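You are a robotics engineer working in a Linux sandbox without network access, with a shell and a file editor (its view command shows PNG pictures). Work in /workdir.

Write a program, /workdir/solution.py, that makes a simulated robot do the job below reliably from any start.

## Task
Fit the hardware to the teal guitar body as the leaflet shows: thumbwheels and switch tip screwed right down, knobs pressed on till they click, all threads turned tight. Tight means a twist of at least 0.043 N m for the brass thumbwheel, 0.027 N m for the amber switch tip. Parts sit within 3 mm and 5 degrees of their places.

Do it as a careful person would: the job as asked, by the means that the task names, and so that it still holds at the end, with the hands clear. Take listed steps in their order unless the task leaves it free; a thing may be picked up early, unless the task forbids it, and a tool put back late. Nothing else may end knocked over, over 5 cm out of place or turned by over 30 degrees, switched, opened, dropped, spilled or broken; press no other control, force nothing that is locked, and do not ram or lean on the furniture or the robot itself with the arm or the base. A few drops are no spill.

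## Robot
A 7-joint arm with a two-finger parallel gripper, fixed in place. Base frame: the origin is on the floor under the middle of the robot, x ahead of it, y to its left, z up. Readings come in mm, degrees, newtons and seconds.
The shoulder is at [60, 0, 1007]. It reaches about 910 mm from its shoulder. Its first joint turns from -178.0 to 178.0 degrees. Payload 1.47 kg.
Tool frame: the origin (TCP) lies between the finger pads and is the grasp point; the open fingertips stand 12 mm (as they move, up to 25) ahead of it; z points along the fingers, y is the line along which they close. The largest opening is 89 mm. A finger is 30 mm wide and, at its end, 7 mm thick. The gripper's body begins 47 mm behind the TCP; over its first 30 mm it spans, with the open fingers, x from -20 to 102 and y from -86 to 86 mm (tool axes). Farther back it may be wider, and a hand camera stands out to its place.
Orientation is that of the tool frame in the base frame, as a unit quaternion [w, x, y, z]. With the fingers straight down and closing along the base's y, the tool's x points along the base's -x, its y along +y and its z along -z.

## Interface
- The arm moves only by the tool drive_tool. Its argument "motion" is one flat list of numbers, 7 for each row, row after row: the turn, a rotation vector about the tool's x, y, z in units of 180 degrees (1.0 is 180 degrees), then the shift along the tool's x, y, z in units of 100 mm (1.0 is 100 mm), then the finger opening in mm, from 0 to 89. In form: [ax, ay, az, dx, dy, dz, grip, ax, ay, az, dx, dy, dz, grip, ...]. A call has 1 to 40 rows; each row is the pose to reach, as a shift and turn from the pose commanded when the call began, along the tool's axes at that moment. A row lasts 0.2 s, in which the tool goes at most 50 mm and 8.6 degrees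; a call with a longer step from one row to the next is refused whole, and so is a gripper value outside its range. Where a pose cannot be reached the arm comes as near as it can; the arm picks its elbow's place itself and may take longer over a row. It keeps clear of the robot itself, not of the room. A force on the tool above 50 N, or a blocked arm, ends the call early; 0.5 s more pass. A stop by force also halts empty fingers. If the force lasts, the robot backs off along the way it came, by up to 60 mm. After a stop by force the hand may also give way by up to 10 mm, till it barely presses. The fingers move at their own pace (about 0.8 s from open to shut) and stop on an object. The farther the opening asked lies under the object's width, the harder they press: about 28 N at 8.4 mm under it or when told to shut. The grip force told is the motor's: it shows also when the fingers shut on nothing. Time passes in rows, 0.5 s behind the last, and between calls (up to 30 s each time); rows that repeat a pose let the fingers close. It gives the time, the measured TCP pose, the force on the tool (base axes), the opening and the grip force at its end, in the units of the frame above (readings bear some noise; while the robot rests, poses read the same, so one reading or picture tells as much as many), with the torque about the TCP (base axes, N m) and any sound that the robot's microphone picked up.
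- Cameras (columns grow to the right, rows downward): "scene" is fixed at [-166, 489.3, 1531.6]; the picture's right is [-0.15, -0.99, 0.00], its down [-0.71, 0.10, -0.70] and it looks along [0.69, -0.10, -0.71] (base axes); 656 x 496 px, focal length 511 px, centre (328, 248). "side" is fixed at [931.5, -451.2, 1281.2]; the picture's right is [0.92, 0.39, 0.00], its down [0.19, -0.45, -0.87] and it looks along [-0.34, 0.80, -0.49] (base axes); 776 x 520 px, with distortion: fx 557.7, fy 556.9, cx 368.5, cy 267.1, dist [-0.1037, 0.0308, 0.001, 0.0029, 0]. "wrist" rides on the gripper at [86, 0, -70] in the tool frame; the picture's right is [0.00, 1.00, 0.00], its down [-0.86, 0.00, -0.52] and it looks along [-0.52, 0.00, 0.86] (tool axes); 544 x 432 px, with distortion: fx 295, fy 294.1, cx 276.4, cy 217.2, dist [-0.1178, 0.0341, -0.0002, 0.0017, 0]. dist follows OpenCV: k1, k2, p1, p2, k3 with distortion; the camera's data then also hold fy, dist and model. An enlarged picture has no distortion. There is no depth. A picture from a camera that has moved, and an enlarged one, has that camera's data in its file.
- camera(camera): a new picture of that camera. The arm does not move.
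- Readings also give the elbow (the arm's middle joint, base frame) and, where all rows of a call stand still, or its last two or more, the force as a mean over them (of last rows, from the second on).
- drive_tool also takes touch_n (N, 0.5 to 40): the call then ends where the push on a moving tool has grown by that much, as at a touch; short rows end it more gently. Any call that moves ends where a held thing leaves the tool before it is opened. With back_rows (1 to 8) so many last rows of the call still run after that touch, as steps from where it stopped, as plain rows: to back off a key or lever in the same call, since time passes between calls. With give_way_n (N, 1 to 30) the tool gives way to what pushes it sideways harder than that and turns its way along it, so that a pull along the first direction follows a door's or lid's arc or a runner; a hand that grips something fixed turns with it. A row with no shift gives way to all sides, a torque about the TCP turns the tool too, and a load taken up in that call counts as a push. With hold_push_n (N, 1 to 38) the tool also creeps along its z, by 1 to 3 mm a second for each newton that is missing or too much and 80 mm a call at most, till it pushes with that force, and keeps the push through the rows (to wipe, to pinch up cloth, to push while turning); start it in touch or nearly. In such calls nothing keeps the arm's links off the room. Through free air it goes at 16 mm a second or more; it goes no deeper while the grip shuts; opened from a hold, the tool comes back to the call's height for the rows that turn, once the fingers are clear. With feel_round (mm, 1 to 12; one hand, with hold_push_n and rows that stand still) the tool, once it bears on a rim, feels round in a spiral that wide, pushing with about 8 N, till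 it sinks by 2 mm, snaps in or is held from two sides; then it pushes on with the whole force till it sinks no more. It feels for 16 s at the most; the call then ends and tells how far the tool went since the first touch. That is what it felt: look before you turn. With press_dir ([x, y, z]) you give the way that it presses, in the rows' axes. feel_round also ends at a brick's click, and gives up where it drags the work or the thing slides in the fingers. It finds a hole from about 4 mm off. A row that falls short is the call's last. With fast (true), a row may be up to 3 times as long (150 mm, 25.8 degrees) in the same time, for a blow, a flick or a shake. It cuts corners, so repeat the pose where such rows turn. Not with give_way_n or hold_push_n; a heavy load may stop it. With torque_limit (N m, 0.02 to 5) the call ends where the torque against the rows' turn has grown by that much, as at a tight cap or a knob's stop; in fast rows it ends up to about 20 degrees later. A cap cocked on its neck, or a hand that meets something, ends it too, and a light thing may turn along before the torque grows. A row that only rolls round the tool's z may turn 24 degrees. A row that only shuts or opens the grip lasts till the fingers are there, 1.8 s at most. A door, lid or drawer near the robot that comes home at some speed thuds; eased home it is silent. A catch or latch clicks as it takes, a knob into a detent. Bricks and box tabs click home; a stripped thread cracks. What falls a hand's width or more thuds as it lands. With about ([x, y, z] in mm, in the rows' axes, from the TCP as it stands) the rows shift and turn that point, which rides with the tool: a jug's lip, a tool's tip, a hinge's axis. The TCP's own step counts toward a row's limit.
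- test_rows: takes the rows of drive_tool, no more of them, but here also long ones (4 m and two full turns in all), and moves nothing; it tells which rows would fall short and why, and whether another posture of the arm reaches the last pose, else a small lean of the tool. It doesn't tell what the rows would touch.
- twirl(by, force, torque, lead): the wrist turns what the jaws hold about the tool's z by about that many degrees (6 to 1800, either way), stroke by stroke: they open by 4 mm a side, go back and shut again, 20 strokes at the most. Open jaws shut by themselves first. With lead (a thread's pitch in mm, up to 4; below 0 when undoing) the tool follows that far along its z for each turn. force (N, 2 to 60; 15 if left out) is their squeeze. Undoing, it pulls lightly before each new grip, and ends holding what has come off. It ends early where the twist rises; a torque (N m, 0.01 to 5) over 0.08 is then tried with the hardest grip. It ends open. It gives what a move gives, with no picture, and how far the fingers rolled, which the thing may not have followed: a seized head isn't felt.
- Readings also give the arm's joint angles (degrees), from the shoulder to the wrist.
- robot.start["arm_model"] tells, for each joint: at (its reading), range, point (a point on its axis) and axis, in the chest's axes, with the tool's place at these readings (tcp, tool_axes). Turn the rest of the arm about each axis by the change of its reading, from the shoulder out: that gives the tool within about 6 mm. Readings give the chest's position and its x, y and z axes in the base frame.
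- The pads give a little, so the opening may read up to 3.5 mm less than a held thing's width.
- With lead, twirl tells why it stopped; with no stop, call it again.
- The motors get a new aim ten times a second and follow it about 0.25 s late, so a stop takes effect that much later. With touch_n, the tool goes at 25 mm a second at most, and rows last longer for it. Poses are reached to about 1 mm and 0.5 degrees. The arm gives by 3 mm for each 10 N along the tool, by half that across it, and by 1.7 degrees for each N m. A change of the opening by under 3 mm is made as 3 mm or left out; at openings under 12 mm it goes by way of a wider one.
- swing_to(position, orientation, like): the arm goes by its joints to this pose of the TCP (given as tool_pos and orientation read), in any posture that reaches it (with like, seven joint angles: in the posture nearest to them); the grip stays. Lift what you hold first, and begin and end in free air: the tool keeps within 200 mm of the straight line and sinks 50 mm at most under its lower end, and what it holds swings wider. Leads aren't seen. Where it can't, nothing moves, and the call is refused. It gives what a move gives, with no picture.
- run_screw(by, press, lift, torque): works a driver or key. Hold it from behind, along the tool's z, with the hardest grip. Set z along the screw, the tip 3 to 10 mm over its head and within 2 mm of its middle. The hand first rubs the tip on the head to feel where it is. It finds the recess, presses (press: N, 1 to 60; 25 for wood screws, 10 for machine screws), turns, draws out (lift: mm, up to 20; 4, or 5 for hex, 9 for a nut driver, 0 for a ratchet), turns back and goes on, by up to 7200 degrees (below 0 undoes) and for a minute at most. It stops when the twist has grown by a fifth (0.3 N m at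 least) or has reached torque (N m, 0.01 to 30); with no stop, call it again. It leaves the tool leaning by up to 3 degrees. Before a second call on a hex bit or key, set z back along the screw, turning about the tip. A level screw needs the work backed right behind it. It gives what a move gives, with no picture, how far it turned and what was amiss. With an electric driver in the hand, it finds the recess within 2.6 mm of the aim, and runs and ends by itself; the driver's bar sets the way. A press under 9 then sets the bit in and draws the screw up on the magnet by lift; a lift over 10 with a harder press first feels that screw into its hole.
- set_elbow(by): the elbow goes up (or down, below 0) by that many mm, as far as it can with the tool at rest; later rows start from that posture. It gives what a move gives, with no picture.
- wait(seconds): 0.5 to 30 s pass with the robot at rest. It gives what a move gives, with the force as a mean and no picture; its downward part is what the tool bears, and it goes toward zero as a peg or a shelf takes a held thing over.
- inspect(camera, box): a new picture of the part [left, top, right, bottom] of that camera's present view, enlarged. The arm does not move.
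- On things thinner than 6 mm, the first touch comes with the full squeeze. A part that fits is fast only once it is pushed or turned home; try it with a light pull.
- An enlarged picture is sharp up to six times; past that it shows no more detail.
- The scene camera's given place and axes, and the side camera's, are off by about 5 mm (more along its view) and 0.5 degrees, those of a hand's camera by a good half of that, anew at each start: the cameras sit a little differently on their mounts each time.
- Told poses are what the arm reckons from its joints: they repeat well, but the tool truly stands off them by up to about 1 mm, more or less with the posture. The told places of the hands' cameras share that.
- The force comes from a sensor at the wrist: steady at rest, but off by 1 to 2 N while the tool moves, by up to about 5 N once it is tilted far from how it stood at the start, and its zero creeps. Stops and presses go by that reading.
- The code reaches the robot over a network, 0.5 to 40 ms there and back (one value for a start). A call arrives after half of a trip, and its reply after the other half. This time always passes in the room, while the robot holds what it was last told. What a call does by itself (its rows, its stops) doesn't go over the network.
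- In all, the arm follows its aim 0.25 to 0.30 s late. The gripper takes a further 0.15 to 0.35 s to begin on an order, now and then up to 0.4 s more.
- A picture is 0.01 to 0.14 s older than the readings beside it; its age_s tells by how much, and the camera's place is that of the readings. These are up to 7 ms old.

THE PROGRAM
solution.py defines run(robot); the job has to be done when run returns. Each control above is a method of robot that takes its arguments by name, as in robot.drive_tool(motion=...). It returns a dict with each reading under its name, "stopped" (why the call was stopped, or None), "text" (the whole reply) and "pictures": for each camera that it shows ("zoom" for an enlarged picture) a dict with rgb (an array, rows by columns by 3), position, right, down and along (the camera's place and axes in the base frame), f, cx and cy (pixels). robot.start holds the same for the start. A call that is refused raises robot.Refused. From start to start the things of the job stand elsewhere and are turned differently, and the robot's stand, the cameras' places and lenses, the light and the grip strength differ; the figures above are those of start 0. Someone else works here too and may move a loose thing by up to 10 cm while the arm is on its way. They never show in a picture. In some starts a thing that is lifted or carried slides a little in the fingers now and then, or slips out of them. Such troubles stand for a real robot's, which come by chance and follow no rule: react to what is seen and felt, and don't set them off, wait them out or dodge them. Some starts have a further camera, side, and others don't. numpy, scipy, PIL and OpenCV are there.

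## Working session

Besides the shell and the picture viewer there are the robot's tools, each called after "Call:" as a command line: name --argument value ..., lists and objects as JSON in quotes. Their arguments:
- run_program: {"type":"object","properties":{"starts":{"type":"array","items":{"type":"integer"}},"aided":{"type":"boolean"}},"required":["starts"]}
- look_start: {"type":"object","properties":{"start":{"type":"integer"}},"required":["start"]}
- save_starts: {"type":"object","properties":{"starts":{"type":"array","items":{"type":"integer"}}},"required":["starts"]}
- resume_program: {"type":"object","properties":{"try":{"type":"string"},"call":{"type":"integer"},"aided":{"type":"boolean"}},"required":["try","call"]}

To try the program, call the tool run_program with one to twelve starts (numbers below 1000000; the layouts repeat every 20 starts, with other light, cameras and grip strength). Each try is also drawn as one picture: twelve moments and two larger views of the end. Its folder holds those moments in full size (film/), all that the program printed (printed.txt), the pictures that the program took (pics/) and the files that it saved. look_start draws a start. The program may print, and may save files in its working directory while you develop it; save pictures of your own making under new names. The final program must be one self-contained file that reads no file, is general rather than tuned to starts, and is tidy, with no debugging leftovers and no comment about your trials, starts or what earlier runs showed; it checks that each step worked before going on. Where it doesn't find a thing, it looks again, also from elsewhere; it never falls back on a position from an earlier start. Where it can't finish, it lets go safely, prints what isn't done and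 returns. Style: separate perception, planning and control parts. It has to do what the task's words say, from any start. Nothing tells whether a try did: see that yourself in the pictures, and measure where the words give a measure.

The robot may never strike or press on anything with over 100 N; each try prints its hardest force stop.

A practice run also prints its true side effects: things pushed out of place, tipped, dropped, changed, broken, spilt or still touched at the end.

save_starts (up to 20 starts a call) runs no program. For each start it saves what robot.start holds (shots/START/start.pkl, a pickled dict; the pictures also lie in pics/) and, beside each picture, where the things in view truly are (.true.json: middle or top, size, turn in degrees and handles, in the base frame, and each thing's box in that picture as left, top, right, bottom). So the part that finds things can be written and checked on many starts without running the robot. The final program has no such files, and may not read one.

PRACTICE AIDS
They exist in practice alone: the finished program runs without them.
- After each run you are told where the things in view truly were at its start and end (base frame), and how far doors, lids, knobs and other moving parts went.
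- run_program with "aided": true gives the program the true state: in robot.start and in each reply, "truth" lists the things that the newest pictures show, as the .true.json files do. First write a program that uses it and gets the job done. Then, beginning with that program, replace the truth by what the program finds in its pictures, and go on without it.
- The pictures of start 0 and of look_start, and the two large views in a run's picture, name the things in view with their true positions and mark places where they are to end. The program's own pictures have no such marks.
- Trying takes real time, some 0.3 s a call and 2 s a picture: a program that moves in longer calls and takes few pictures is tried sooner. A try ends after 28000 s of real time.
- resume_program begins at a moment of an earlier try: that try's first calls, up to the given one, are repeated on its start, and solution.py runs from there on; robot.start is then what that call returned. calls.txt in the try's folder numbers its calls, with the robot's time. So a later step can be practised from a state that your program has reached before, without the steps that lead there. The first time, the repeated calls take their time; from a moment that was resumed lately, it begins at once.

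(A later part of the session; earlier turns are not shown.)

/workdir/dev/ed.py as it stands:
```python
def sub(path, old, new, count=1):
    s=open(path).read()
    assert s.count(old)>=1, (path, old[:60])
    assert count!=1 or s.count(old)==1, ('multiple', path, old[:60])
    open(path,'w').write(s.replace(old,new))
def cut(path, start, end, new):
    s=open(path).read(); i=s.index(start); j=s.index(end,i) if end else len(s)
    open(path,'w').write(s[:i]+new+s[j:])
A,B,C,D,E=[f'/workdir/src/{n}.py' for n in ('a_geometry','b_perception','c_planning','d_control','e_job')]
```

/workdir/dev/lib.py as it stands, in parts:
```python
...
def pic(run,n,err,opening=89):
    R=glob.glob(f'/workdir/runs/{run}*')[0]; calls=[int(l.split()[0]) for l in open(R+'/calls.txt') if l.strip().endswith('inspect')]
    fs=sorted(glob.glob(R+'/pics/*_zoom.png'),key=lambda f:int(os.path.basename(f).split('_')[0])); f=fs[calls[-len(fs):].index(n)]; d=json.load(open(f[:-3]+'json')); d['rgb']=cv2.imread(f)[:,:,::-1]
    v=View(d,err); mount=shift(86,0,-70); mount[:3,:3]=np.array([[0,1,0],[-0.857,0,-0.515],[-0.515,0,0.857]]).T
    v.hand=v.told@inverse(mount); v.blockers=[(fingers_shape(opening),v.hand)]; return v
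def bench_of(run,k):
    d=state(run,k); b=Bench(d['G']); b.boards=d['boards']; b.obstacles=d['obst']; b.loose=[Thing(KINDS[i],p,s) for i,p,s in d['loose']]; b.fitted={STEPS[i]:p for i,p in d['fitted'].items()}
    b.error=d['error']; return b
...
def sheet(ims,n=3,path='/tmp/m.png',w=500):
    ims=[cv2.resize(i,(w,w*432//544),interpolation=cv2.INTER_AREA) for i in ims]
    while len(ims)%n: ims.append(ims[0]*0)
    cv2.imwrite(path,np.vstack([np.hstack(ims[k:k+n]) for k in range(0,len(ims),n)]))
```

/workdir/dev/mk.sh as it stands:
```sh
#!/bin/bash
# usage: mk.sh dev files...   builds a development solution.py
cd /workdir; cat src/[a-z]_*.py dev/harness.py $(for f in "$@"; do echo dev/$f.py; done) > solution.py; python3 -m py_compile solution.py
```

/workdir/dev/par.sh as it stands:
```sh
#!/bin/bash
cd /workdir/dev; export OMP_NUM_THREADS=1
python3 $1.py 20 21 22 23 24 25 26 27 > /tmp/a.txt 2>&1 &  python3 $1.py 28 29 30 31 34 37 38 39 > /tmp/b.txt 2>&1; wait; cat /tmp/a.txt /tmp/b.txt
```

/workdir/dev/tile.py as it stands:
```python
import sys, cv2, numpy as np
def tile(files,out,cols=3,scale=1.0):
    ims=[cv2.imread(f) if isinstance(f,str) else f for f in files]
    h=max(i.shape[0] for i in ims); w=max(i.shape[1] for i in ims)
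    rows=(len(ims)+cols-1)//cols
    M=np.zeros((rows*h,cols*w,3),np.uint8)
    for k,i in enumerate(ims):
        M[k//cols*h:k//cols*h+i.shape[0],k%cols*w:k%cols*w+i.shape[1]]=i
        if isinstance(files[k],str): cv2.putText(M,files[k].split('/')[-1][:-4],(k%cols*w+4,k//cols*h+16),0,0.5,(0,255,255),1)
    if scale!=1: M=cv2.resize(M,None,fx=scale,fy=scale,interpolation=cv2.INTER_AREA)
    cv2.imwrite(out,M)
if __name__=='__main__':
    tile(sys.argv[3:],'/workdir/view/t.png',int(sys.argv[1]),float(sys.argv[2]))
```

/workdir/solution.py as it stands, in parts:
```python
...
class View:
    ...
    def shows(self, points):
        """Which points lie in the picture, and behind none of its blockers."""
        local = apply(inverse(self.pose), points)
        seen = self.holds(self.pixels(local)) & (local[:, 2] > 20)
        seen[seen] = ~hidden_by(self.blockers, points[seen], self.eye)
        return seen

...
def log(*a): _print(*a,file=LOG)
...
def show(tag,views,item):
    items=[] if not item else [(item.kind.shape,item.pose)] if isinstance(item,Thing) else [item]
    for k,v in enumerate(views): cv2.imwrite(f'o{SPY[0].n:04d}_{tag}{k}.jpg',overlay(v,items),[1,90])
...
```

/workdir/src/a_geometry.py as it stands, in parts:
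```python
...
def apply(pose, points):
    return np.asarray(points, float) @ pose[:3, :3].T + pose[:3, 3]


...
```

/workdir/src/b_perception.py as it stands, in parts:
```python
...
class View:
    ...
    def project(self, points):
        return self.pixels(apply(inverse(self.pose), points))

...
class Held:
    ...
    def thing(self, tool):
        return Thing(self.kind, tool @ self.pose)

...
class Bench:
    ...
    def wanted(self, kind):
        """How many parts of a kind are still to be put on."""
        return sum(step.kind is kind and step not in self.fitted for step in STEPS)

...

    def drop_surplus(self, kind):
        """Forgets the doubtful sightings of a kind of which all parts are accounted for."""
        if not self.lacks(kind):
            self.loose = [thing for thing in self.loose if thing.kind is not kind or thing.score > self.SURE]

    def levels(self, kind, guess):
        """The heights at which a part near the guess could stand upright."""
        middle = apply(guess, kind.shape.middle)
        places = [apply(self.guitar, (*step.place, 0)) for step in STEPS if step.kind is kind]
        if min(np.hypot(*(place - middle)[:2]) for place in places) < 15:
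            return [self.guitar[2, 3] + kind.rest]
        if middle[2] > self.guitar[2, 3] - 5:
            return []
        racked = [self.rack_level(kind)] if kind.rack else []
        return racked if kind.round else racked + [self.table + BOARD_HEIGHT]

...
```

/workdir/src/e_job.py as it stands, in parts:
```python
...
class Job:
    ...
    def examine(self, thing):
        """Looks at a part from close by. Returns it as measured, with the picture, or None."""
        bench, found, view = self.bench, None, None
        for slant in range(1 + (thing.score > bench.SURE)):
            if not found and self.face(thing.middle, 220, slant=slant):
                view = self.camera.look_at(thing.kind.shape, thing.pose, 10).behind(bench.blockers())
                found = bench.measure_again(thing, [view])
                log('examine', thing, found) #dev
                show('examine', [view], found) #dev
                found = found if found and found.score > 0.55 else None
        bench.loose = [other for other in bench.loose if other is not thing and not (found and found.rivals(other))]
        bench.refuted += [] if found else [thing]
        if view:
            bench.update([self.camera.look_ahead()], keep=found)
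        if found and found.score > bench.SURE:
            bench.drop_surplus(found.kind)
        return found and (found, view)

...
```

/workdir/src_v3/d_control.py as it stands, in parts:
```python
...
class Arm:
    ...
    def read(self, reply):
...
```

```bash
cd /workdir && sed -n '1415,1432p' runs/035_start69/log.txt | cut -c1-140 | grep -v seek; awk 'NR<1440 && /^   \[[0-9]+\]/{l=$0} END{print substr(l,1,100)}' runs/035_start69/log.txt; python3 - <<'EOF'
exec(open('/workdir/dev/lib.py').read())
b=bench_of('035_start69',7)
R='runs/035_start69'
calls=[int(l.split()[0]) for l in open(R+'/calls.txt') if l.strip().endswith('inspect')]
ims=[]
for n in (585,587):
    v=pic('035_start69',n,b.error)
    im=v.image[:,:,::-1].astype(np.uint8).copy()
    for p in ((54,-207,-34),(107,-207,-34),(70,-215,-23)):
        u=v.project(apply(b.guitar,p)); cv2.circle(im,(int(u[0]),int(u[1])),6,(0,0,255),2)
    ims.append(im)
sheet(ims,2,w=600)
EOF
```

```text
   [T] 574 body 392,293,773 y-45 t0 | pickup 382,303,783 y-45 t0 | ring 382,302,786 y-45 t0 | pickup 442,244,783 y135 t0 | ring 442,244,786 
   [574] drive 4r g6.9 t1236.7 p[517.8,268.2,846.1] F[-0.1,1.0,-0.6] T-0.05 w12.8/16.5 q[-9,15,40,142,10,-6,-29] 
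   [T] 575 body 392,293,773 y-45 t0 | pickup 382,303,783 y-45 t0 | ring 382,302,786 y-45 t0 | pickup 442,244,783 y135 t0 | ring 442,244,786 
   [575] drive 5r g6.9 t1238.2 p[517.6,268.0,855.3] F[-0.1,1.0,-1.0] T-0.06 w12.8/17.0 q[-12,13,42,141,11,-4,-29] 
   [T] 576 body 392,293,773 y-45 t0 | pickup 382,303,783 y-45 t0 | ring 382,302,786 y-45 t0 | pickup 442,244,783 y135 t0 | ring 442,244,786 
   [576] drive 21r g6.9 t1243.1 p[402.2,157.0,823.1] F[0.3,0.6,-0.6] T0.1 w12.8/17.0 q[2,25,1,119,37,82,26] 
   [T] 577 body 392,293,773 y-45 t0 | pickup 382,303,783 y-45 t0 | ring 382,302,786 y-45 t0 | pickup 442,244,783 y135 t0 | ring 442,244,786 
   [577] wait  t1244.1 p[402.2,157.0,823.2] F[0.3,0.6,-0.5] T0.1 w12.8/17.3 q[2,24,1,119,37,82,26] 
   [T] 578 body 392,293,773 y-45 t0 | pickup 382,303,783 y-45 t0 | ring 382,302,786 y-45 t0 | pickup 442,244,783 y135 t0 | ring 442,244,786 
   [578] drive 12r g6.9 touch_n=5 t1246.3 p[402.7,157.0,811.9] F[-0.4,0.6,0.9] T0.08 w12.8/16.6 q[2,26,1,119,37,81,25] ['stopped in row 9: t
   [T] 579 body 392,293,773 y-45 t0 | pickup 382,303,783 y-45 t0 | ring 382,302,786 y-45 t0 | pickup 442,244,783 y135 t0 | ring 442,244,786 
   [579] wait  t1247.4 p[402.7,157.1,812.0] F[-0.2,0.6,0.7] T0.08 w12.8/16.6 q[2,26,1,119,37,81,25] 
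   [T] 580 body 392,293,773 y-45 t0 | pickup 382,303,783 y-45 t0 | ring 382,302,786 y-45 t0 | pickup 442,244,783 y135 t0 | ring 442,244,786 
   [580] drive 6r g6.9 touch_n=5 t1248.5 p[402.7,157.0,811.9] F[-0.2,0.7,0.3] T0.09 w12.8/16.7 q[2,26,1,119,37,81,25] ['stopped in row 3: to
   [T] 581 body 392,293,773 y-45 t0 | pickup 382,303,783 y-45 t0 | ring 382,302,786 y-45 t0 | pickup 442,244,783 y135 t0 | ring 442,244,786 
   [581] wait  t1249.5 p[402.7,157.0,811.9] F[-0.2,0.7,0.4] T0.11 w12.8/16.7 q[2,26,1,119,37,81,25] 
   [T] 582 body 392,293,773 y-45 t0 | pickup 382,303,783 y-45 t0 | ring 382,302,786 y-45 t0 | pickup 442,244,783 y135 t0 | ring 442,244,786 
   [582] drive 3r g25.0 t1251.1 p[401.8,157.3,811.9] F[0.0,0.9,0.1] T0.09 w24.8/0.0 q[2,26,1,119,37,81,25] 
   [584] drive 19r g89.0 t1257.9 p[363.1,145.3,946.7] F[0.2,0.6,-0.4] T-0.01 w88.8/0.1 q[24,-49,2,17
```

View /tmp/m.png

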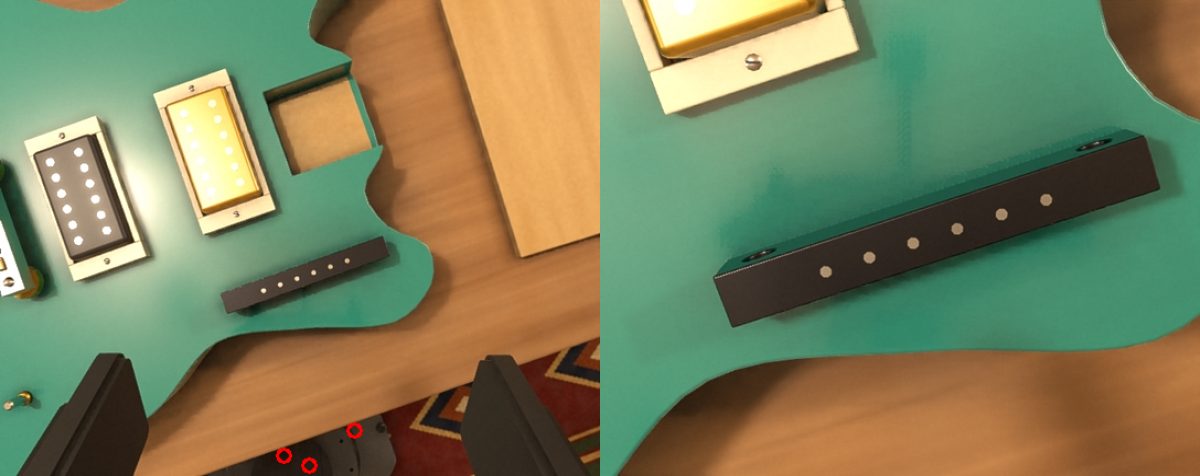

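```bash
cd /workdir && cat > /tmp/e.py <<'EOF'
exec(open('/workdir/dev/ed.py').read())
cut(B,'    def drop_surplus(self, kind):','    def levels(self','''    def confirm(self, thing):
        """Trusts a close sighting, and forgets the weaker ones of its kind that are then too many."""
        others = [other for other in self.loose if other.kind is thing.kind and other is not thing]
        surplus = sorted(others, key=lambda other: -other.score)[max(0, self.wanted(thing.kind) - 1):]
        self.loose = [other for other in self.loose if other not in surplus or other.score > thing.score]

''')
sub(E,'''        if found and found.score > bench.SURE:
            bench.drop_surplus(found.kind)
''','''        if found:
            bench.confirm(found)
''')
EOF
python3 /tmp/e.py; cat dev/t21.py dev/t22.py | head -70; (dev/par.sh t21; dev/par.sh t22) 2>&1 | cut -c1-200 | tail -50
```

```text
from t14 import *
for s in map(int,sys.argv[1:]):
    d=survey(s); T=truth(s%20); b=Bench(d['G']); t0=time.time(); V=[view(vd,d['error']) for vd in d['survey']]
    b.boards=[find_board(V[k:k+2],b.table) for k in (0,2)]
    for k in (0,2): b.update(V[k:k+2])
    print(s,f'{time.time()-t0:.0f}s',[r for r in report(b,T) if 'e[' not in r],flush=True)
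    pickle.dump((b.guitar,b.boards,[(KINDS.index(t.kind),t.pose,t.score) for t in b.loose]),open(f'/tmp/bench{s}.pkl','wb'))
from lib import *
kin=Kinematics(pickle.load(open('/workdir/shots/0/start.pkl','rb')))
for s in map(int,sys.argv[1:]):
    G,boards,L=pickle.load(open(f'/tmp/bench{s}.pkl','rb')); b=Bench(G); b.boards=boards; b.loose=[Thing(KINDS[k],p,sc) for k,p,sc in L]; out=[]
    for st in STEPS:
        t=b.best(st.kind)
        if t is None: out.append('none'); continue
        b.loose.remove(t); t0=time.time(); r=Planner(kin,b.relief(b.loose)).route(t,G@st.seat(st.kind.rest),G); b.fitted[st]=st.seat(st.kind.home)
        n=st.kind.name.split()[-1][:4]
        if r is None: out.append(n+' NOPLAN'); continue
        if r.cost>1.9 or r.staged or time.time()-t0>2 or s==24:
            lo=apply(r.grasp.tool,box_corners((-15,15),(0,),(fingertip_reach(r.grasp.width),)))[:,2].min()
            out.append(f"{n}{' STAGED'*r.staged} w{r.grasp.width:.0f} f{lo:.1f} c{r.cost:.1f} o{r.take.opening}/{r.put.opening} p{180-tilt(r.take.tool):.0f}/{180-tilt(r.put.tool):.0f} r{kin.roll(r.take.tool):.0f}/{kin.roll(r.put.tool):.0f} {time.time()-t0:.0f}s")
    print(s,' | '.join(out),flush=True)
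20 23s []
21 17s ['FALSE switch tip 0.59 [ 307. -346.  746.]', 'FALSE switch tip 0.61 [ 298. -348.  746.]']
22 23s []
23 26s []
24 21s []
25 20s []
26 24s []
27 23s []
28 21s []
29 21s []
30 26s []
31 24s []
34 24s []
37 21s []
38 27s []
39 24s []
20 pick w70 f12.1 c2.7 o82/82 p42/42 r-25/-103 2s | ring STAGED w10 f0.0 c4.6 o22/15 p15/15 r-1/91 2s | plat w32 f-1.0 c2.7 o44/44 p0/0 r-66/-86 0s
21 plat w32 f-1.0 c2.5 o44/44 p0/0 r-35/-75 0s | tip STAGED w12 f-8.5 c0.8 o24/24 p0/0 r-51/-117 4s
22 pick w70 f12.1 c2.0 o82/82 p5/15 r47/88 1s | plat w32 f-1.0 c2.5 o44/44 p0/0 r-45/-68 0s | tip STAGED w12 f-8.5 c0.6 o24/24 p0/0 r-20/63 3s
23 plat w32 f-1.0 c2.7 o44/44 p0/0 r-50/-87 0s
24 thum w20 f-3.0 c0.8 o32/32 p0/0 r5/5 0s | thum w20 f-3.0 c0.8 o32/32 p0/0 r-5/3 0s | pick w38 f12.1 c0.9 o50/50 p0/0 r-44/-19 0s | pick w38 f12.1 c0.8 o50/50 p0/0 r-18/-30 0s | ring w47 f0.0 c1.3 o
25 plat w32 f-1.0 c2.7 o44/44 p0/0 r-65/84 0s | tip STAGED w12 f-8.5 c0.8 o24/24 p0/0 r7/-117 3s
26 tail STAGED w18 f7.5 c1.4 o30/30 p3/0 r14/62 0s | plat w32 f-1.0 c2.7 o44/44 p0/0 r-73/84 0s | tip STAGED w12 f-8.5 c0.9 o24/24 p1/0 r64/-117 3s
27 plat w32 f-1.0 c2.6 o44/44 p0/0 r-66/-87 0s
28 plat w32 f-1.0 c2.6 o44/44 p0/0 r-57/84 0s | tip STAGED w12 f-8.5 c0.6 o24/24 p0/0 r35/63 4s
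29 plat w32 f-1.0 c2.6 o44/44 p0/0 r-49/-79 0s
30 plat w32 f-1.0 c2.6 o44/44 p0/0 r-49/-79 0s
31 plat w32 f-1.0 c2.6 o44/44 p0/0 r-48/-87 0s
34 pick w70 f12.1 c1.9 o82/82 p15/15 r40/68 1s | plat w32 f-1.0 c2.6 o44/44 p0/0 r-63/86 0s
37 plat w32 f-1.0 c2.6 o44/44 p0/0 r-54/-85 0s | knob w20 f-5.1 c4.5 o32/32 p55/36 r134/-30 8s
38 plat w32 f-1.0 c2.6 o44/44 p0/0 r-53/-80 0s | knob STAGED w20 f-1.0 c1.1 o32/32 p1/0 r-50/-117 5s
39 plat w32 f-1.0 c2.6 o44/44 p0/0 r-49/-76 0s | tip STAGED w12 f-8.5 c0.6 o24/24 p0/0 r40/63 3s
```

```bash
cd /workdir && cat > dev/final.sh <<'EOF'
#!/bin/bash
cd /workdir; cat src/[a-z]_*.py | grep -v '#dev$' > solution.py; python3 -m py_compile solution.py
grep -n 'log(\|show(\|traceback\|#dev' solution.py | grep -v 'shows(' ; awk 'length>120{print FILENAME": "FNR": "length}' solution.py; wc -l solution.py
EOF
chmod +x dev/final.sh; dev/final.sh; python3 -m pyflakes solution.py 2>&1 | head; awk 'length>110' solution.py | wc -l; dev/mk.sh; cat dev/sum.py
```

```text
2529 solution.py
python3.13: No module named pyflakes
16
#!/usr/bin/env python3
"""usage: sum.py run numbers...  -> short summary of each log"""
import sys,glob,re
for n in sys.argv[1:]:
  for d in sorted(glob.glob(f'/workdir/runs/{int(n):03d}_*')):
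    try: L=open(d+'/log.txt').read().split('\n')
    except Exception: print(d,'no log'); continue
    print('==',d.split('/')[-1], [l for l in L if l.startswith('cpu')], 'boards',[round(float(l.split()[1]),2) if l.split()[1]!='None' else None for l in L if l.startswith('board')], 'feels',sum('left after' in l for l in L), 'rounds',sum(l.startswith('round') for l in L),'staged',sum('STAGED' in l for l in L)//2)
    k=None
    for l in L:
        if l.startswith('STATE'): k=l.split()[1]
        if l.startswith('REVIEW'): k='R'
        if l.startswith('!!!') and 'All the' not in l: print('   ',k,l[4:300])
        if 'heard' in l and 'snap' not in l: print('   ',k,l[:9],l[l.index('heard'):][:80])
```

Call:
run_program --starts '[74,75,76,77,78,79,80,81,82,83,84,85]' --aided false

```text
start 74: the program ran to its end; ended at 729 s after 420 calls; force stops 0; side effects: none; picture: runs/036_start74/film.png
truly, at the start (base frame, mm): teal guitar body middle [471.0, 252.0, 773.0], turned -44.0 degrees; black bridge pickup middle [746.0, 143.0, 758.0], turned 123.0 degrees; cream pickup ring middle [670.0, 43.0, 752.0], turned -60.0 degrees; gold neck pickup middle [827.0, 11.0, 761.0], turned 141.0 degrees; cream pickup ring middle [741.0, -60.0, 751.0], turned 49.0 degrees; six-saddle bridge middle [301.0, 528.0, 755.0], turned 45.0 degrees; black tailpiece middle [334.0, 560.0, 754.0], turned 45.0 degrees; white control plate middle [198.0, 424.0, 757.0], turned -45.0 degrees; brass thumbwheel middle [242.0, 525.0, 757.0], turned -45.0 degrees; black dome knob middle [197.0, 501.0, 757.0], turned -45.0 degrees; brass thumbwheel middle [298.0, 468.0, 757.0], turned -45.0 degrees; black dome knob middle [236.0, 462.0, 757.0], turned -45.0 degrees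; amber switch tip middle [275.0, 424.0, 757.0], turned -45.0 degrees; hardware board middle [262.0, 488.0, 750.0], turned -45.0 degrees
truly, at the end (base frame, mm): teal guitar body middle [471.0, 252.0, 773.0], turned -44.0 degrees; black bridge pickup middle [461.0, 261.0, 783.0], turned 136.0 degrees; cream pickup ring middle [522.0, 202.0, 786.0], turned -45.0 degrees; gold neck pickup middle [522.0, 202.0, 783.0], turned 136.0 degrees; cream pickup ring middle [461.0, 262.0, 786.0], turned 136.0 degrees; six-saddle bridge middle [424.0, 298.0, 798.0], turned -45.0 degrees; black tailpiece middle [388.0, 333.0, 791.0], turned -44.0 degrees; white control plate middle [330.0, 243.0, 784.0], turned 135.0 degrees; brass thumbwheel middle [449.0, 324.0, 789.0], turned -66.0 degrees; black dome knob middle [294.0, 277.0, 795.0], turned -74.0 degrees; brass thumbwheel middle [398.0, 271.0, 789.0], turned -68.0 degrees; black dome knob middle [330.0, 242.0, 795.0], turned -73.0 degrees; amber switch tip middle [366.0, 208.0, 799.0], turned -74.0 degrees; hardware board middle [261.0, 488.0, 750.0], turned -45.0 degrees; guitar hardware leaflet middle [760.0, 470.0, 873.0], turned -42.0 degrees; pickup board middle [742.0, 38.0, 744.0], turned -60.0 degrees
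All the hardware is fitted.

start 75: the program ran to its end; ended at 798 s after 473 calls; force stops 0; side effects: none; picture: runs/036_start75/film.png
truly, at the start (base frame, mm): teal guitar body middle [417.0, 407.0, 773.0], turned -45.0 degrees; black bridge pickup middle [713.0, 215.0, 761.0], turned 33.0 degrees; cream pickup ring middle [603.0, 176.0, 752.0], turned 69.0 degrees; gold neck pickup middle [736.0, 150.0, 761.0], turned -58.0 degrees; cream pickup ring middle [673.0, 80.0, 752.0], turned -140.0 degrees; six-saddle bridge middle [230.0, 669.0, 755.0], turned 45.0 degrees; black tailpiece middle [263.0, 702.0, 754.0], turned 45.0 degrees; white control plate middle [127.0, 566.0, 757.0], turned -45.0 degrees; brass thumbwheel middle [171.0, 666.0, 757.0], turned -45.0 degrees; black dome knob middle [126.0, 643.0, 757.0], turned -45.0 degrees; brass thumbwheel middle [228.0, 610.0, 757.0], turned -45.0 degrees; black dome knob middle [165.0, 604.0, 757.0], turned -45.0 degrees; amber switch tip middle [204.0, 565.0, 757.0], turned -45.0 degrees; pickup board middle [664.0, 152.0, 744.0], turned -58.0 degrees
truly, at the end (base frame, mm): teal guitar body middle [417.0, 405.0, 773.0], turned -44.0 degrees; black bridge pickup middle [406.0, 414.0, 783.0], turned 136.0 degrees; cream pickup ring middle [407.0, 414.0, 786.0], turned 136.0 degrees; gold neck pickup middle [468.0, 356.0, 783.0], turned -45.0 degrees; cream pickup ring middle [468.0, 356.0, 786.0], turned -44.0 degrees; six-saddle bridge middle [370.0, 451.0, 798.0], turned -44.0 degrees; black tailpiece middle [334.0, 486.0, 791.0], turned -44.0 degrees; white control plate middle [275.0, 395.0, 784.0], turned -44.0 degrees; brass thumbwheel middle [395.0, 477.0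, 789.0], turned -50.0 degrees; black dome knob middle [240.0, 430.0, 795.0], turned -73.0 degrees; brass thumbwheel middle [344.0, 424.0, 789.0], turned -72.0 degrees; black dome knob middle [276.0, 395.0, 795.0], turned -59.0 degrees; amber switch tip middle [312.0, 360.0, 799.0], turned -58.0 degrees; hardware board middle [188.0, 630.0, 750.0], turned -45.0 degrees; guitar hardware leaflet middle [723.0, 622.0, 873.0], turned -40.0 degrees; pickup board middle [664.0, 152.0, 744.0], turned -58.0 degrees
All the hardware is fitted.

start 76: the program ran to its end; ended at 761 s after 456 calls; force stops 0; side effects: none; picture: runs/036_start76/film.png
truly, at the start (base frame, mm): teal guitar body middle [466.0, 94.0, 773.0], turned -89.0 degrees; black bridge pickup middle [552.0, -188.0, 761.0], turned 51.0 degrees; cream pickup ring middle [420.0, -210.0, 752.0], turned -90.0 degrees; gold neck pickup middle [569.0, -288.0, 761.0], turned 144.0 degrees; cream pickup ring middle [469.0, -295.0, 752.0], turned -1.0 degrees; six-saddle bridge middle [543.0, 420.0, 755.0], turned 4.0 degrees; black tailpiece middle [588.0, 423.0, 754.0], turned 4.0 degrees; white control plate middle [397.0, 410.0, 757.0], turned -86.0 degrees; brass thumbwheel middle [496.0, 457.0, 757.0], turned -86.0 degrees; black dome knob middle [448.0, 483.0, 757.0], turned -19.0 degrees; brass thumbwheel middle [501.0, 377.0, 757.0], turned -86.0 degrees; black dome knob middle [450.0, 396.0, 757.0], turned -73.0 degrees; amber switch tip middle [455.0, 359.0, 757.0], turned -86.0 degrees; hardware board middle [487.0, 416.0, 750.0], turned -86.0 degrees
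truly, at the end (base frame, mm): teal guitar body middle [466.0, 91.0, 773.0], turned -88.0 degrees; black bridge pickup middle [465.0, 104.0, 783.0], turned 91.0 degrees; cream pickup ring middle [466.0, 19.0, 786.0], turned -89.0 degrees; gold neck pickup middle [467.0, 20.0, 783.0], turned 91.0 degrees; cream pickup ring middle [465.0, 104.0, 786.0], turned 92.0 degrees; six-saddle bridge middle [465.0, 157.0, 798.0], turned -88.0 degrees; black tailpiece middle [463.0, 207.0, 791.0], turned -88.0 degrees; white control plate middle [359.0, 183.0, 784.0], turned -88.0 degrees; brass thumbwheel middle [427.0, 156.0, 789.0], turned -114.0 degrees; black dome knob middle [357.0, 232.0, 795.0], turned -33.0 degrees; brass thumbwheel middle [501.0, 158.0, 789.0], turned -114.0 degrees; black dome knob middle [358.0, 182.0, 795.0], turned -80.0 degrees; amber switch tip middle [360.0, 132.0, 799.0], turned -100.0 degrees; guitar hardware leaflet middle [789.0, 61.0, 873.0], turned -79.0 degrees; hardware board middle [487.0, 416.0, 750.0], turned -86.0 degrees; pickup board middle [480.0, -250.0, 744.0], turned -90.0 degrees
Trying again: the knob is not right down.
All the hardware is fitted.

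start 77: the program ran to its end; ended at 761 s after 436 calls; force stops 0; side effects: none; picture: runs/036_start77/film.png
truly, at the start (base frame, mm): teal guitar body middle [413.0, 243.0, 773.0], turned -46.0 degrees; black bridge pickup middle [646.0, 60.0, 761.0], turned -58.0 degrees; cream pickup ring middle [553.0, -16.0, 752.0], turned 148.0 degrees; gold neck pickup middle [723.0, 20.0, 761.0], turned 44.0 degrees; cream pickup ring middle [658.0, -46.0, 752.0], turned -45.0 degrees; six-saddle bridge middle [230.0, 528.0, 755.0], turned 45.0 degrees; black tailpiece middle [313.0, 499.0, 754.0], turned 144.0 degrees; white control plate middle [127.0, 424.0, 757.0], turned -45.0 degrees; brass thumbwheel middle [171.0, 525.0, 757.0], turned -45.0 degrees; black dome knob middle [101.0, 534.0, 750.0], turned -131.0 degrees; brass thumbwheel middle [228.0, 468.0, 757.0], turned -45.0 degrees; black dome knob middle [165.0, 462.0, 757.0], turned -45.0 degrees; amber switch tip middle [204.0, 424.0, 757.0], turned -45.0 degrees; pickup board middle [672.0, 24.0, 744.0], turned -45.0 degrees
truly, at the end (base frame, mm): teal guitar body middle [413.0, 242.0, 773.0], turned -46.0 degrees; black bridge pickup middle [403.0, 252.0, 783.0], turned -46.0 degrees; cream pickup ring middle [403.0, 252.0, 786.0], turned 134.0 degrees; gold neck pickup middle [462.0, 192.0, 783.0], turned 133.0 degrees; cream pickup ring middle [462.0, 193.0, 786.0], turned -47.0 degrees; six-saddle bridge middle [367.0, 290.0, 798.0], turned -46.0 degrees; black tailpiece middle [332.0, 326.0, 791.0], turned 134.0 degrees; white control plate middle [271.0, 237.0, 784.0], turned -46.0 degrees; brass thumbwheel middle [394.0, 316.0, 789.0], turned -68.0 degrees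; black dome knob middle [237.0, 273.0, 795.0], turned 38.0 degrees; brass thumbwheel middle [340.0, 264.0, 789.0], turned -66.0 degrees; black dome knob middle [272.0, 237.0, 795.0], turned -76.0 degrees; amber switch tip middle [307.0, 201.0, 799.0], turned -76.0 degrees; guitar hardware leaflet middle [675.0, 439.0, 873.0], turned -41.0 degrees; hardware board middle [190.0, 488.0, 750.0], turned -45.0 degrees; pickup board middle [672.0, 25.0, 744.0], turned -46.0 degrees
All the hardware is fitted.

start 78: the program ran to its end; ended at 1227 s after 619 calls; force stops 0; side effects: none; picture: runs/036_start78/film.png
truly, at the start (base frame, mm): teal guitar body middle [428.0, 329.0, 773.0], turned -45.0 degrees; black bridge pickup middle [672.0, 163.0, 761.0], turned -45.0 degrees; cream pickup ring middle [529.0, 52.0, 750.0], turned -33.0 degrees; gold neck pickup middle [774.0, 134.0, 761.0], turned -149.0 degrees; cream pickup ring middle [705.0, 50.0, 752.0], turned 45.0 degrees; six-saddle bridge middle [255.0, 562.0, 755.0], turned -120.0 degrees; black tailpiece middle [184.0, 670.0, 754.0], turned -165.0 degrees; white control plate middle [120.0, 487.0, 757.0], turned -44.0 degrees; brass thumbwheel middle [163.0, 588.0, 757.0], turned -44.0 degrees; black dome knob middle [85.0, 588.0, 750.0], turned 44.0 degrees; brass thumbwheel middle [220.0, 532.0, 757.0], turned -44.0 degrees; black dome knob middle [158.0, 525.0, 757.0], turned -44.0 degrees; amber switch tip middle [197.0, 487.0, 757.0], turned -44.0 degrees; pickup board middle [658.0, 92.0, 744.0], turned -45.0 degrees
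truly, at the end (base frame, mm): teal guitar body middle [427.0, 328.0, 773.0], turned -45.0 degrees; black bridge pickup middle [417.0, 338.0, 783.0], turned -45.0 degrees; cream pickup ring middle [417.0, 337.0, 786.0], turned -45.0 degrees; gold neck pickup middle [477.0, 279.0, 783.0], turned -45.0 degrees; cream pickup ring middle [477.0, 278.0, 786.0], turned 135.0 degrees; six-saddle bridge middle [381.0, 376.0, 798.0], turned 136.0 degrees; black tailpiece middle [345.0, 411.0, 791.0], turned 136.0 degrees; white control plate middle [286.0, 319.0, 784.0], turned -45.0 degrees; brass thumbwheel middle [354.0, 349.0, 789.0], turned -65.0 degrees; black dome knob middle [251.0, 356.0, 795.0], turned 115.0 degrees; brass thumbwheel middle [406.0, 401.0, 789.0], turned -69.0 degrees; black dome knob middle [286.0, 320.0, 795.0], turned -59.0 degrees; amber switch tip middle [322.0, 285.0, 799.0], turned -74.0 degrees; hardware board middle [183.0, 551.0, 750.0], turned -44.0 degrees; guitar hardware leaflet middle [671.0, 567.0, 873.0], turned -57.0 degrees; pickup board middle [659.0, 93.0, 744.0], turned -45.0 degrees
Trying again: no switch tip is to be seen.
Trying again: no switch tip is to be seen.
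All the hardware is fitted.

start 79: the program ran to its end; ended at 807 s after 460 calls; force stops 0; side effects: none; picture: runs/036_start79/film.png
truly, at the start (base frame, mm): teal guitar body middle [375.0, 282.0, 773.0], turned -46.0 degrees; black bridge pickup middle [633.0, 130.0, 761.0], turned -42.0 degrees; cream pickup ring middle [552.0, 41.0, 752.0], turned -42.0 degrees; gold neck pickup middle [701.0, 98.0, 761.0], turned 102.0 degrees; cream pickup ring middle [612.0, -13.0, 752.0], turned -42.0 degrees; six-saddle bridge middle [184.0, 563.0, 755.0], turned 47.0 degrees; black tailpiece middle [215.0, 596.0, 754.0], turned 47.0 degrees; white control plate middle [83.0, 457.0, 757.0], turned -43.0 degrees; brass thumbwheel middle [124.0, 558.0, 757.0], turned -43.0 degrees; black dome knob middle [81.0, 534.0, 757.0], turned -43.0 degrees; brass thumbwheel middle [183.0, 503.0, 757.0], turned -43.0 degrees; black dome knob middle [120.0, 496.0, 757.0], turned -43.0 degrees; amber switch tip middle [183.0, 447.0, 754.0], turned 47.0 degrees; hardware board middle [145.0, 522.0, 750.0], turned -43.0 degrees
truly, at the end (base frame, mm): teal guitar body middle [386.0, 269.0, 773.0], turned -45.0 degrees; black bridge pickup middle [376.0, 279.0, 783.0], turned -46.0 degrees; cream pickup ring middle [376.0, 279.0, 786.0], turned -46.0 degrees; gold neck pickup middle [435.0, 220.0, 783.0], turned 135.0 degrees; cream pickup ring middle [435.0, 220.0, 786.0], turned -45.0 degrees; six-saddle bridge middle [340.0, 317.0, 798.0], turned -45.0 degrees; black tailpiece middle [304.0, 353.0, 791.0], turned -45.0 degrees; white control plate middle [244.0, 263.0, 784.0], turned -46.0 degrees; brass thumbwheel middle [313.0, 290.0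, 789.0], turned -89.0 degrees; black dome knob middle [210.0, 298.0, 795.0], turned -73.0 degrees; brass thumbwheel middle [366.0, 342.0, 789.0], turned -67.0 degrees; black dome knob middle [245.0, 263.0, 795.0], turned -73.0 degrees; amber switch tip middle [280.0, 227.0, 799.0], turned -160.0 degrees; hardware board middle [145.0, 522.0, 750.0], turned -44.0 degrees; guitar hardware leaflet middle [656.0, 510.0, 873.0], turned -48.0 degrees; pickup board middle [622.0, 59.0, 744.0], turned -42.0 degrees
Trying again: the fingers cannot get at the switch tip.
All the hardware is fitted.

start 80: the program ran to its end; ended at 834 s after 496 calls; force stops 0; side effects: none; picture: runs/036_start80/film.png
truly, at the start (base frame, mm): teal guitar body middle [515.0, 356.0, 773.0], turned -46.0 degrees; black bridge pickup middle [733.0, 184.0, 761.0], turned 58.0 degrees; cream pickup ring middle [680.0, 101.0, 752.0], turned 85.0 degrees; gold neck pickup middle [876.0, 144.0, 761.0], turned -146.0 degrees; cream pickup ring middle [804.0, 64.0, 752.0], turned -177.0 degrees; six-saddle bridge middle [323.0, 621.0, 755.0], turned 48.0 degrees; black tailpiece middle [354.0, 655.0, 754.0], turned 48.0 degrees; white control plate middle [225.0, 513.0, 757.0], turned -42.0 degrees; brass thumbwheel middle [264.0, 615.0, 757.0], turned -42.0 degrees; black dome knob middle [221.0, 590.0, 757.0], turned -42.0 degrees; brass thumbwheel middle [324.0, 561.0, 757.0], turned -42.0 degrees; black dome knob middle [262.0, 553.0, 757.0], turned -42.0 degrees; amber switch tip middle [302.0, 516.0, 757.0], turned -42.0 degrees; hardware board middle [286.0, 579.0, 750.0], turned -42.0 degrees
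truly, at the end (base frame, mm): teal guitar body middle [515.0, 355.0, 773.0], turned -46.0 degrees; black bridge pickup middle [504.0, 366.0, 783.0], turned 134.0 degrees; cream pickup ring middle [504.0, 366.0, 786.0], turned 134.0 degrees; gold neck pickup middle [564.0, 304.0, 783.0], turned -46.0 degrees; cream pickup ring middle [564.0, 303.0, 786.0], turned 134.0 degrees; six-saddle bridge middle [469.0, 402.0, 798.0], turned 134.0 degrees; black tailpiece middle [434.0, 439.0, 791.0], turned -46.0 degrees; white control plate middle [373.0, 349.0, 784.0], turned -46.0 degrees; brass thumbwheel middle [496.0, 428.0, 789.0], turned -70.0 degrees; black dome knob middle [339.0, 386.0, 795.0], turned -58.0 degrees; brass thumbwheel middle [442.0, 377.0, 789.0], turned -67.0 degrees; black dome knob middle [374.0, 350.0, 795.0], turned -73.0 degrees; amber switch tip middle [409.0, 314.0, 799.0], turned -59.0 degrees; hardware board middle [285.0, 579.0, 750.0], turned -42.0 degrees; guitar hardware leaflet middle [797.0, 605.0, 873.0], turned -42.0 degrees; pickup board middle [764.0, 128.0, 744.0], turned -45.0 degrees
Trying again: the part slipped out of the fingers.
Trying again: the fingers met something beside the bridge.
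All the hardware is fitted.

start 81: the program ran to its end; ended at 772 s after 463 calls; force stops 0; side effects: none; picture: runs/036_start81/film.png
truly, at the start (base frame, mm): teal guitar body middle [433.0, -12.0, 773.0], turned -88.0 degrees; black bridge pickup middle [514.0, -278.0, 761.0], turned -70.0 degrees; cream pickup ring middle [341.0, -308.0, 752.0], turned -81.0 degrees; gold neck pickup middle [535.0, -355.0, 761.0], turned -115.0 degrees; cream pickup ring middle [324.0, -400.0, 752.0], turned -170.0 degrees; six-saddle bridge middle [481.0, 310.0, 755.0], turned -5.0 degrees; black tailpiece middle [527.0, 306.0, 754.0], turned -5.0 degrees; white control plate middle [336.0, 323.0, 757.0], turned -95.0 degrees; brass thumbwheel middle [441.0, 354.0, 757.0], turned -95.0 degrees; black dome knob middle [395.0, 355.0, 757.0], turned -118.0 degrees; brass thumbwheel middle [434.0, 274.0, 757.0], turned -95.0 degrees; black dome knob middle [389.0, 318.0, 757.0], turned -95.0 degrees; amber switch tip middle [394.0, 245.0, 754.0], turned -85.0 degrees; hardware board middle [425.0, 315.0, 750.0], turned -95.0 degrees
truly, at the end (base frame, mm): teal guitar body middle [431.0, -13.0, 773.0], turned -88.0 degrees; black bridge pickup middle [430.0, 1.0, 783.0], turned -88.0 degrees; cream pickup ring middle [434.0, -84.0, 786.0], turned -88.0 degrees; gold neck pickup middle [433.0, -84.0, 783.0], turned -88.0 degrees; cream pickup ring middle [430.0, 1.0, 786.0], turned -88.0 degrees; six-saddle bridge middle [429.0, 52.0, 798.0], turned -88.0 degrees; black tailpiece middle [427.0, 103.0, 791.0], turned -88.0 degrees; white control plate middle [322.0, 78.0, 784.0], turned -88.0 degrees; brass thumbwheel middle [465.0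, 54.0, 789.0], turned -154.0 degrees; black dome knob middle [321.0, 127.0, 795.0], turned -131.0 degrees; brass thumbwheel middle [391.0, 52.0, 789.0], turned -122.0 degrees; black dome knob middle [322.0, 77.0, 795.0], turned -123.0 degrees; amber switch tip middle [324.0, 27.0, 799.0], turned 29.0 degrees; guitar hardware leaflet middle [754.0, -34.0, 873.0], turned -79.0 degrees; hardware board middle [425.0, 316.0, 750.0], turned -95.0 degrees; pickup board middle [435.0, -353.0, 744.0], turned -87.0 degrees
Trying again: the part slipped out of the fingers.
All the hardware is fitted.

start 82: the program ran to its end; ended at 789 s after 466 calls; force stops 0; side effects: none; picture: runs/036_start82/film.png
truly, at the start (base frame, mm): teal guitar body middle [344.0, 388.0, 773.0], turned -42.0 degrees; black bridge pickup middle [557.0, 230.0, 761.0], turned -51.0 degrees; cream pickup ring middle [506.0, 144.0, 752.0], turned -42.0 degrees; gold neck pickup middle [716.0, 178.0, 758.0], turned -32.0 degrees; cream pickup ring middle [602.0, 112.0, 752.0], turned 35.0 degrees; six-saddle bridge middle [160.0, 669.0, 755.0], turned 45.0 degrees; black tailpiece middle [192.0, 701.0, 754.0], turned 45.0 degrees; white control plate middle [57.0, 566.0, 757.0], turned -45.0 degrees; brass thumbwheel middle [100.0, 666.0, 757.0], turned -45.0 degrees; black dome knob middle [56.0, 643.0, 757.0], turned -45.0 degrees; brass thumbwheel middle [157.0, 610.0, 757.0], turned -45.0 degrees; black dome knob middle [95.0, 604.0, 757.0], turned -45.0 degrees; amber switch tip middle [142.0, 557.0, 754.0], turned 94.0 degrees; hardware board middle [120.0, 629.0, 750.0], turned -45.0 degrees
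truly, at the end (base frame, mm): teal guitar body middle [344.0, 387.0, 773.0], turned -42.0 degrees; black bridge pickup middle [333.0, 397.0, 783.0], turned -42.0 degrees; cream pickup ring middle [396.0, 339.0, 786.0], turned -42.0 degrees; gold neck pickup middle [396.0, 339.0, 783.0], turned -42.0 degrees; cream pickup ring middle [334.0, 398.0, 786.0], turned 137.0 degrees; six-saddle bridge middle [295.0, 432.0, 798.0], turned -42.0 degrees; black tailpiece middle [258.0, 466.0, 791.0], turned -42.0 degrees; white control plate middle [203.0, 373.0, 784.0], turned -43.0 degrees; brass thumbwheel middle [270.0, 404.0, 789.0], turned -73.0 degrees; black dome knob middle [166.0, 406.0, 795.0], turned -58.0 degrees; brass thumbwheel middle [320.0, 459.0, 789.0], turned -50.0 degrees; black dome knob middle [203.0, 373.0, 795.0], turned -72.0 degrees; amber switch tip middle [240.0, 339.0, 799.0], turned 24.0 degrees; hardware board middle [120.0, 629.0, 750.0], turned -45.0 degrees; pickup board middle [576.0, 162.0, 744.0], turned -42.0 degrees; guitar hardware leaflet middle [639.0, 648.0, 873.0], turned -41.0 degrees
Trying again: the knob is no longer where it was.
All the hardware is fitted.

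start 83: the program ran to its end; ended at 954 s after 481 calls; force stops 0; side effects: none; picture: runs/036_start83/film.png
truly, at the start (base frame, mm): teal guitar body middle [428.0, 258.0, 773.0], turned -45.0 degrees; black bridge pickup middle [696.0, 140.0, 761.0], turned -86.0 degrees; cream pickup ring middle [556.0, 5.0, 752.0], turned 105.0 degrees; gold neck pickup middle [783.0, 52.0, 761.0], turned -17.0 degrees; cream pickup ring middle [624.0, -109.0, 751.0], turned 154.0 degrees; six-saddle bridge middle [217.0, 519.0, 755.0], turned 43.0 degrees; black tailpiece middle [237.0, 573.0, 754.0], turned 70.0 degrees; white control plate middle [111.0, 419.0, 757.0], turned -47.0 degrees; brass thumbwheel middle [158.0, 518.0, 757.0], turned -47.0 degrees; black dome knob middle [112.0, 496.0, 757.0], turned -47.0 degrees; brass thumbwheel middle [213.0, 459.0, 757.0], turned -47.0 degrees; black dome knob middle [160.0, 439.0, 757.0], turned 71.0 degrees; amber switch tip middle [188.0, 416.0, 757.0], turned -47.0 degrees; guitar hardware leaflet middle [693.0, 463.0, 873.0], turned -54.0 degrees; hardware board middle [176.0, 480.0, 750.0], turned -47.0 degrees
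truly, at the end (base frame, mm): teal guitar body middle [426.0, 257.0, 773.0], turned -45.0 degrees; black bridge pickup middle [416.0, 267.0, 783.0], turned -45.0 degrees; cream pickup ring middle [477.0, 207.0, 786.0], turned 135.0 degrees; gold neck pickup middle [476.0, 208.0, 783.0], turned -45.0 degrees; cream pickup ring middle [417.0, 267.0, 786.0], turned 136.0 degrees; six-saddle bridge middle [379.0, 302.0, 798.0], turned -44.0 degrees; black tailpiece middle [343.0, 338.0, 791.0], turned -44.0 degrees; white control plate middle [285.0, 249.0, 784.0], turned -45.0 degrees; brass thumbwheel middle [353.0, 277.0, 789.0], turned -85.0 degrees; black dome knob middle [285.0, 249.0, 795.0], turned -92.0 degrees; brass thumbwheel middle [405.0, 330.0, 789.0], turned -67.0 degrees; black dome knob middle [250.0, 284.0, 795.0], turned 56.0 degrees; amber switch tip middle [321.0, 213.0, 799.0], turned -108.0 degrees; guitar hardware leaflet middle [693.0, 463.0, 873.0], turned -54.0 degrees; hardware board middle [176.0, 481.0, 750.0], turned -47.0 degrees; pickup board middle [658.0, 21.0, 744.0], turned -45.0 degrees
All the hardware is fitted.

start 84: the program ran to its end; ended at 733 s after 437 calls; force stops 0; side effects: none; picture: runs/036_start84/film.png
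truly, at the start (base frame, mm): teal guitar body middle [421.0, -123.0, 773.0], turned -88.0 degrees; black bridge pickup middle [490.0, -410.0, 761.0], turned -90.0 degrees; cream pickup ring middle [370.0, -410.0, 752.0], turned -90.0 degrees; gold neck pickup middle [536.0, -487.0, 761.0], turned 63.0 degrees; cream pickup ring middle [311.0, -531.0, 750.0], turned -47.0 degrees; six-saddle bridge middle [478.0, 219.0, 755.0], turned 3.0 degrees; black tailpiece middle [524.0, 222.0, 754.0], turned 3.0 degrees; white control plate middle [332.0, 212.0, 757.0], turned -87.0 degrees; brass thumbwheel middle [432.0, 257.0, 757.0], turned -87.0 degrees; black dome knob middle [383.0, 269.0, 757.0], turned -87.0 degrees; brass thumbwheel middle [436.0, 177.0, 757.0], turned -87.0 degrees; black dome knob middle [386.0, 215.0, 757.0], turned -87.0 degrees; amber switch tip middle [389.0, 160.0, 757.0], turned -87.0 degrees; pickup board middle [430.0, -450.0, 744.0], turned -90.0 degrees; guitar hardware leaflet middle [794.0, -158.0, 873.0], turned -84.0 degrees
truly, at the end (base frame, mm): teal guitar body middle [420.0, -123.0, 773.0], turned -88.0 degrees; black bridge pickup middle [419.0, -109.0, 783.0], turned -88.0 degrees; cream pickup ring middle [423.0, -193.0, 786.0], turned -88.0 degrees; gold neck pickup middle [423.0, -193.0, 783.0], turned 92.0 degrees; cream pickup ring middle [419.0, -110.0, 786.0], turned 91.0 degrees; six-saddle bridge middle [419.0, -57.0, 798.0], turned -88.0 degrees; black tailpiece middle [417.0, -7.0, 791.0], turned -88.0 degrees; white control plate middle [313.0, -31.0, 784.0], turned 91.0 degrees; brass thumbwheel middle [381.0, -58.0, 789.0], turned -125.0 degrees; black dome knob middle [311.0, 18.0, 795.0], turned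 -130.0 degrees; brass thumbwheel middle [455.0, -56.0, 789.0], turned -126.0 degrees; black dome knob middle [312.0, -32.0, 795.0], turned -130.0 degrees; amber switch tip middle [314.0, -82.0, 799.0], turned -130.0 degrees; hardware board middle [422.0, 216.0, 750.0], turned -87.0 degrees; guitar hardware leaflet middle [794.0, -158.0, 873.0], turned -84.0 degrees; pickup board middle [430.0, -449.0, 744.0], turned -90.0 degrees
All the hardware is fitted.

start 85: the program ran to its end; ended at 798 s after 463 calls; force stops 0; side effects: none; picture: runs/036_start85/film.png
truly, at the start (base frame, mm): teal guitar body middle [463.0, 223.0, 773.0], turned -45.0 degrees; black bridge pickup middle [759.0, 64.0, 761.0], turned -139.0 degrees; cream pickup ring middle [576.0, -39.0, 752.0], turned -27.0 degrees; gold neck pickup middle [820.0, 11.0, 761.0], turned -32.0 degrees; cream pickup ring middle [736.0, -51.0, 752.0], turned -22.0 degrees; six-saddle bridge middle [253.0, 487.0, 755.0], turned 50.0 degrees; black tailpiece middle [282.0, 522.0, 754.0], turned 50.0 degrees; white control plate middle [159.0, 375.0, 757.0], turned -40.0 degrees; brass thumbwheel middle [194.0, 479.0, 757.0], turned -40.0 degrees; black dome knob middle [151.0, 452.0, 757.0], turned -40.0 degrees; brass thumbwheel middle [255.0, 428.0, 757.0], turned -40.0 degrees; black dome knob middle [194.0, 417.0, 757.0], turned -40.0 degrees; amber switch tip middle [237.0, 371.0, 754.0], turned -124.0 degrees; hardware board middle [217.0, 444.0, 750.0], turned -40.0 degrees
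truly, at the end (base frame, mm): teal guitar body middle [463.0, 222.0, 773.0], turned -45.0 degrees; black bridge pickup middle [453.0, 232.0, 783.0], turned -44.0 degrees; cream pickup ring middle [453.0, 231.0, 786.0], turned -44.0 degrees; gold neck pickup middle [514.0, 172.0, 783.0], turned -45.0 degrees; cream pickup ring middle [515.0, 172.0, 786.0], turned -45.0 degrees; six-saddle bridge middle [416.0, 269.0, 798.0], turned -44.0 degrees; black tailpiece middle [380.0, 304.0, 791.0], turned -45.0 degrees; white control plate middle [322.0, 214.0, 784.0], turned 135.0 degrees; brass thumbwheel middle [442.0, 295.0, 789.0], turned -67.0 degrees; black dome knob middle [322.0, 214.0, 795.0], turned -70.0 degrees; brass thumbwheel middle [390.0, 242.0, 789.0], turned -71.0 degrees; black dome knob middle [287.0, 249.0, 795.0], turned -71.0 degrees; amber switch tip middle [357.0, 178.0, 799.0], turned 76.0 degrees; hardware board middle [217.0, 444.0, 750.0], turned -40.0 degrees; guitar hardware leaflet middle [746.0, 456.0, 873.0], turned -58.0 degrees; pickup board middle [693.0, -14.0, 744.0], turned -45.0 degrees
All the hardware is fitted.
```

```bash
cd /workdir && python3 dev/sum.py 36; grep -n "STATE\|^!!!" runs/036_start78/log.txt | cut -c1-100; grep -n "STATE\|^!!!" runs/036_start83/log.txt | cut -c1-100
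```

```text
== 036_start74 ['cpu 53'] boards [0.81, 0.99] feels 0 rounds 0 staged 0
== 036_start75 ['cpu 62'] boards [0.93, 0.99] feels 2 rounds 0 staged 0
== 036_start76 ['cpu 42'] boards [0.8, 0.96] feels 2 rounds 0 staged 0
    11 Trying again: the knob is not right down. @ 442
== 036_start77 ['cpu 66'] boards [0.91, 0.9] feels 1 rounds 0 staged 0
== 036_start78 ['cpu 283'] boards [0.85, 0.92] feels 3 rounds 34 staged 1
    9 Trying again: no switch tip is to be seen. @ 369
    9 Trying again: no switch tip is to be seen. @ 421
== 036_start79 ['cpu 71'] boards [0.97, 0.96] feels 2 rounds 1 staged 0
    9 Trying again: the fingers cannot get at the switch tip. @ 304
== 036_start80 ['cpu 63'] boards [0.77, 1.0] feels 1 rounds 2 staged 1
    5 Trying again: the part slipped out of the fingers. @ 237
    6 Trying again: the fingers met something beside the bridge. @ 273
== 036_start81 ['cpu 62'] boards [0.75, 0.98] feels 1 rounds 1 staged 1
    3 Trying again: the part slipped out of the fingers. @ 165
== 036_start82 ['cpu 61'] boards [0.78, 0.98] feels 1 rounds 1 staged 1
    11 Trying again: the knob is no longer where it was. @ 415
== 036_start83 ['cpu 210'] boards [0.73, 0.94] feels 3 rounds 10 staged 0
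== 036_start84 ['cpu 44'] boards [0.94, 1.0] feels 1 rounds 0 staged 0
== 036_start85 ['cpu 57'] boards [0.75, 1.0] feels 0 rounds 0 staged 1
15:STATE 0 call 18 cpu 28
99:STATE 1 call 91 cpu 29
172:STATE 2 call 153 cpu 30
208:STATE 3 call 180 cpu 32
240:STATE 4 call 204 cpu 34
273:STATE 5 call 229 cpu 35
306:STATE 6 call 254 cpu 36
333:STATE 7 call 273 cpu 38
363:STATE 8 call 295 cpu 39
396:STATE 9 call 320 cpu 42
579:!!! Trying again: no switch tip is to be seen. @ 369
784:!!! Trying again: no switch tip is to be seen. @ 421
872:STATE 10 call 498 cpu 260
920:STATE 11 call 537 cpu 262
1024:!!! All the hardware is fitted. @ 619
15:STATE 0 call 18 cpu 39
78:STATE 1 call 70 cpu 42
139:STATE 2 call 120 cpu 43
271:STATE 3 call 175 cpu 193
301:STATE 4 call 197 cpu 195
331:STATE 5 call 219 cpu 197
364:STATE 6 call 244 cpu 198
410:STATE 7 call 280 cpu 200
441:STATE 8 call 303 cpu 201
474:STATE 9 call 328 cpu 202
533:STATE 10 call 378 cpu 204
595:STATE 11 call 430 cpu 206
662:!!! All the hardware is fitted. @ 481
```

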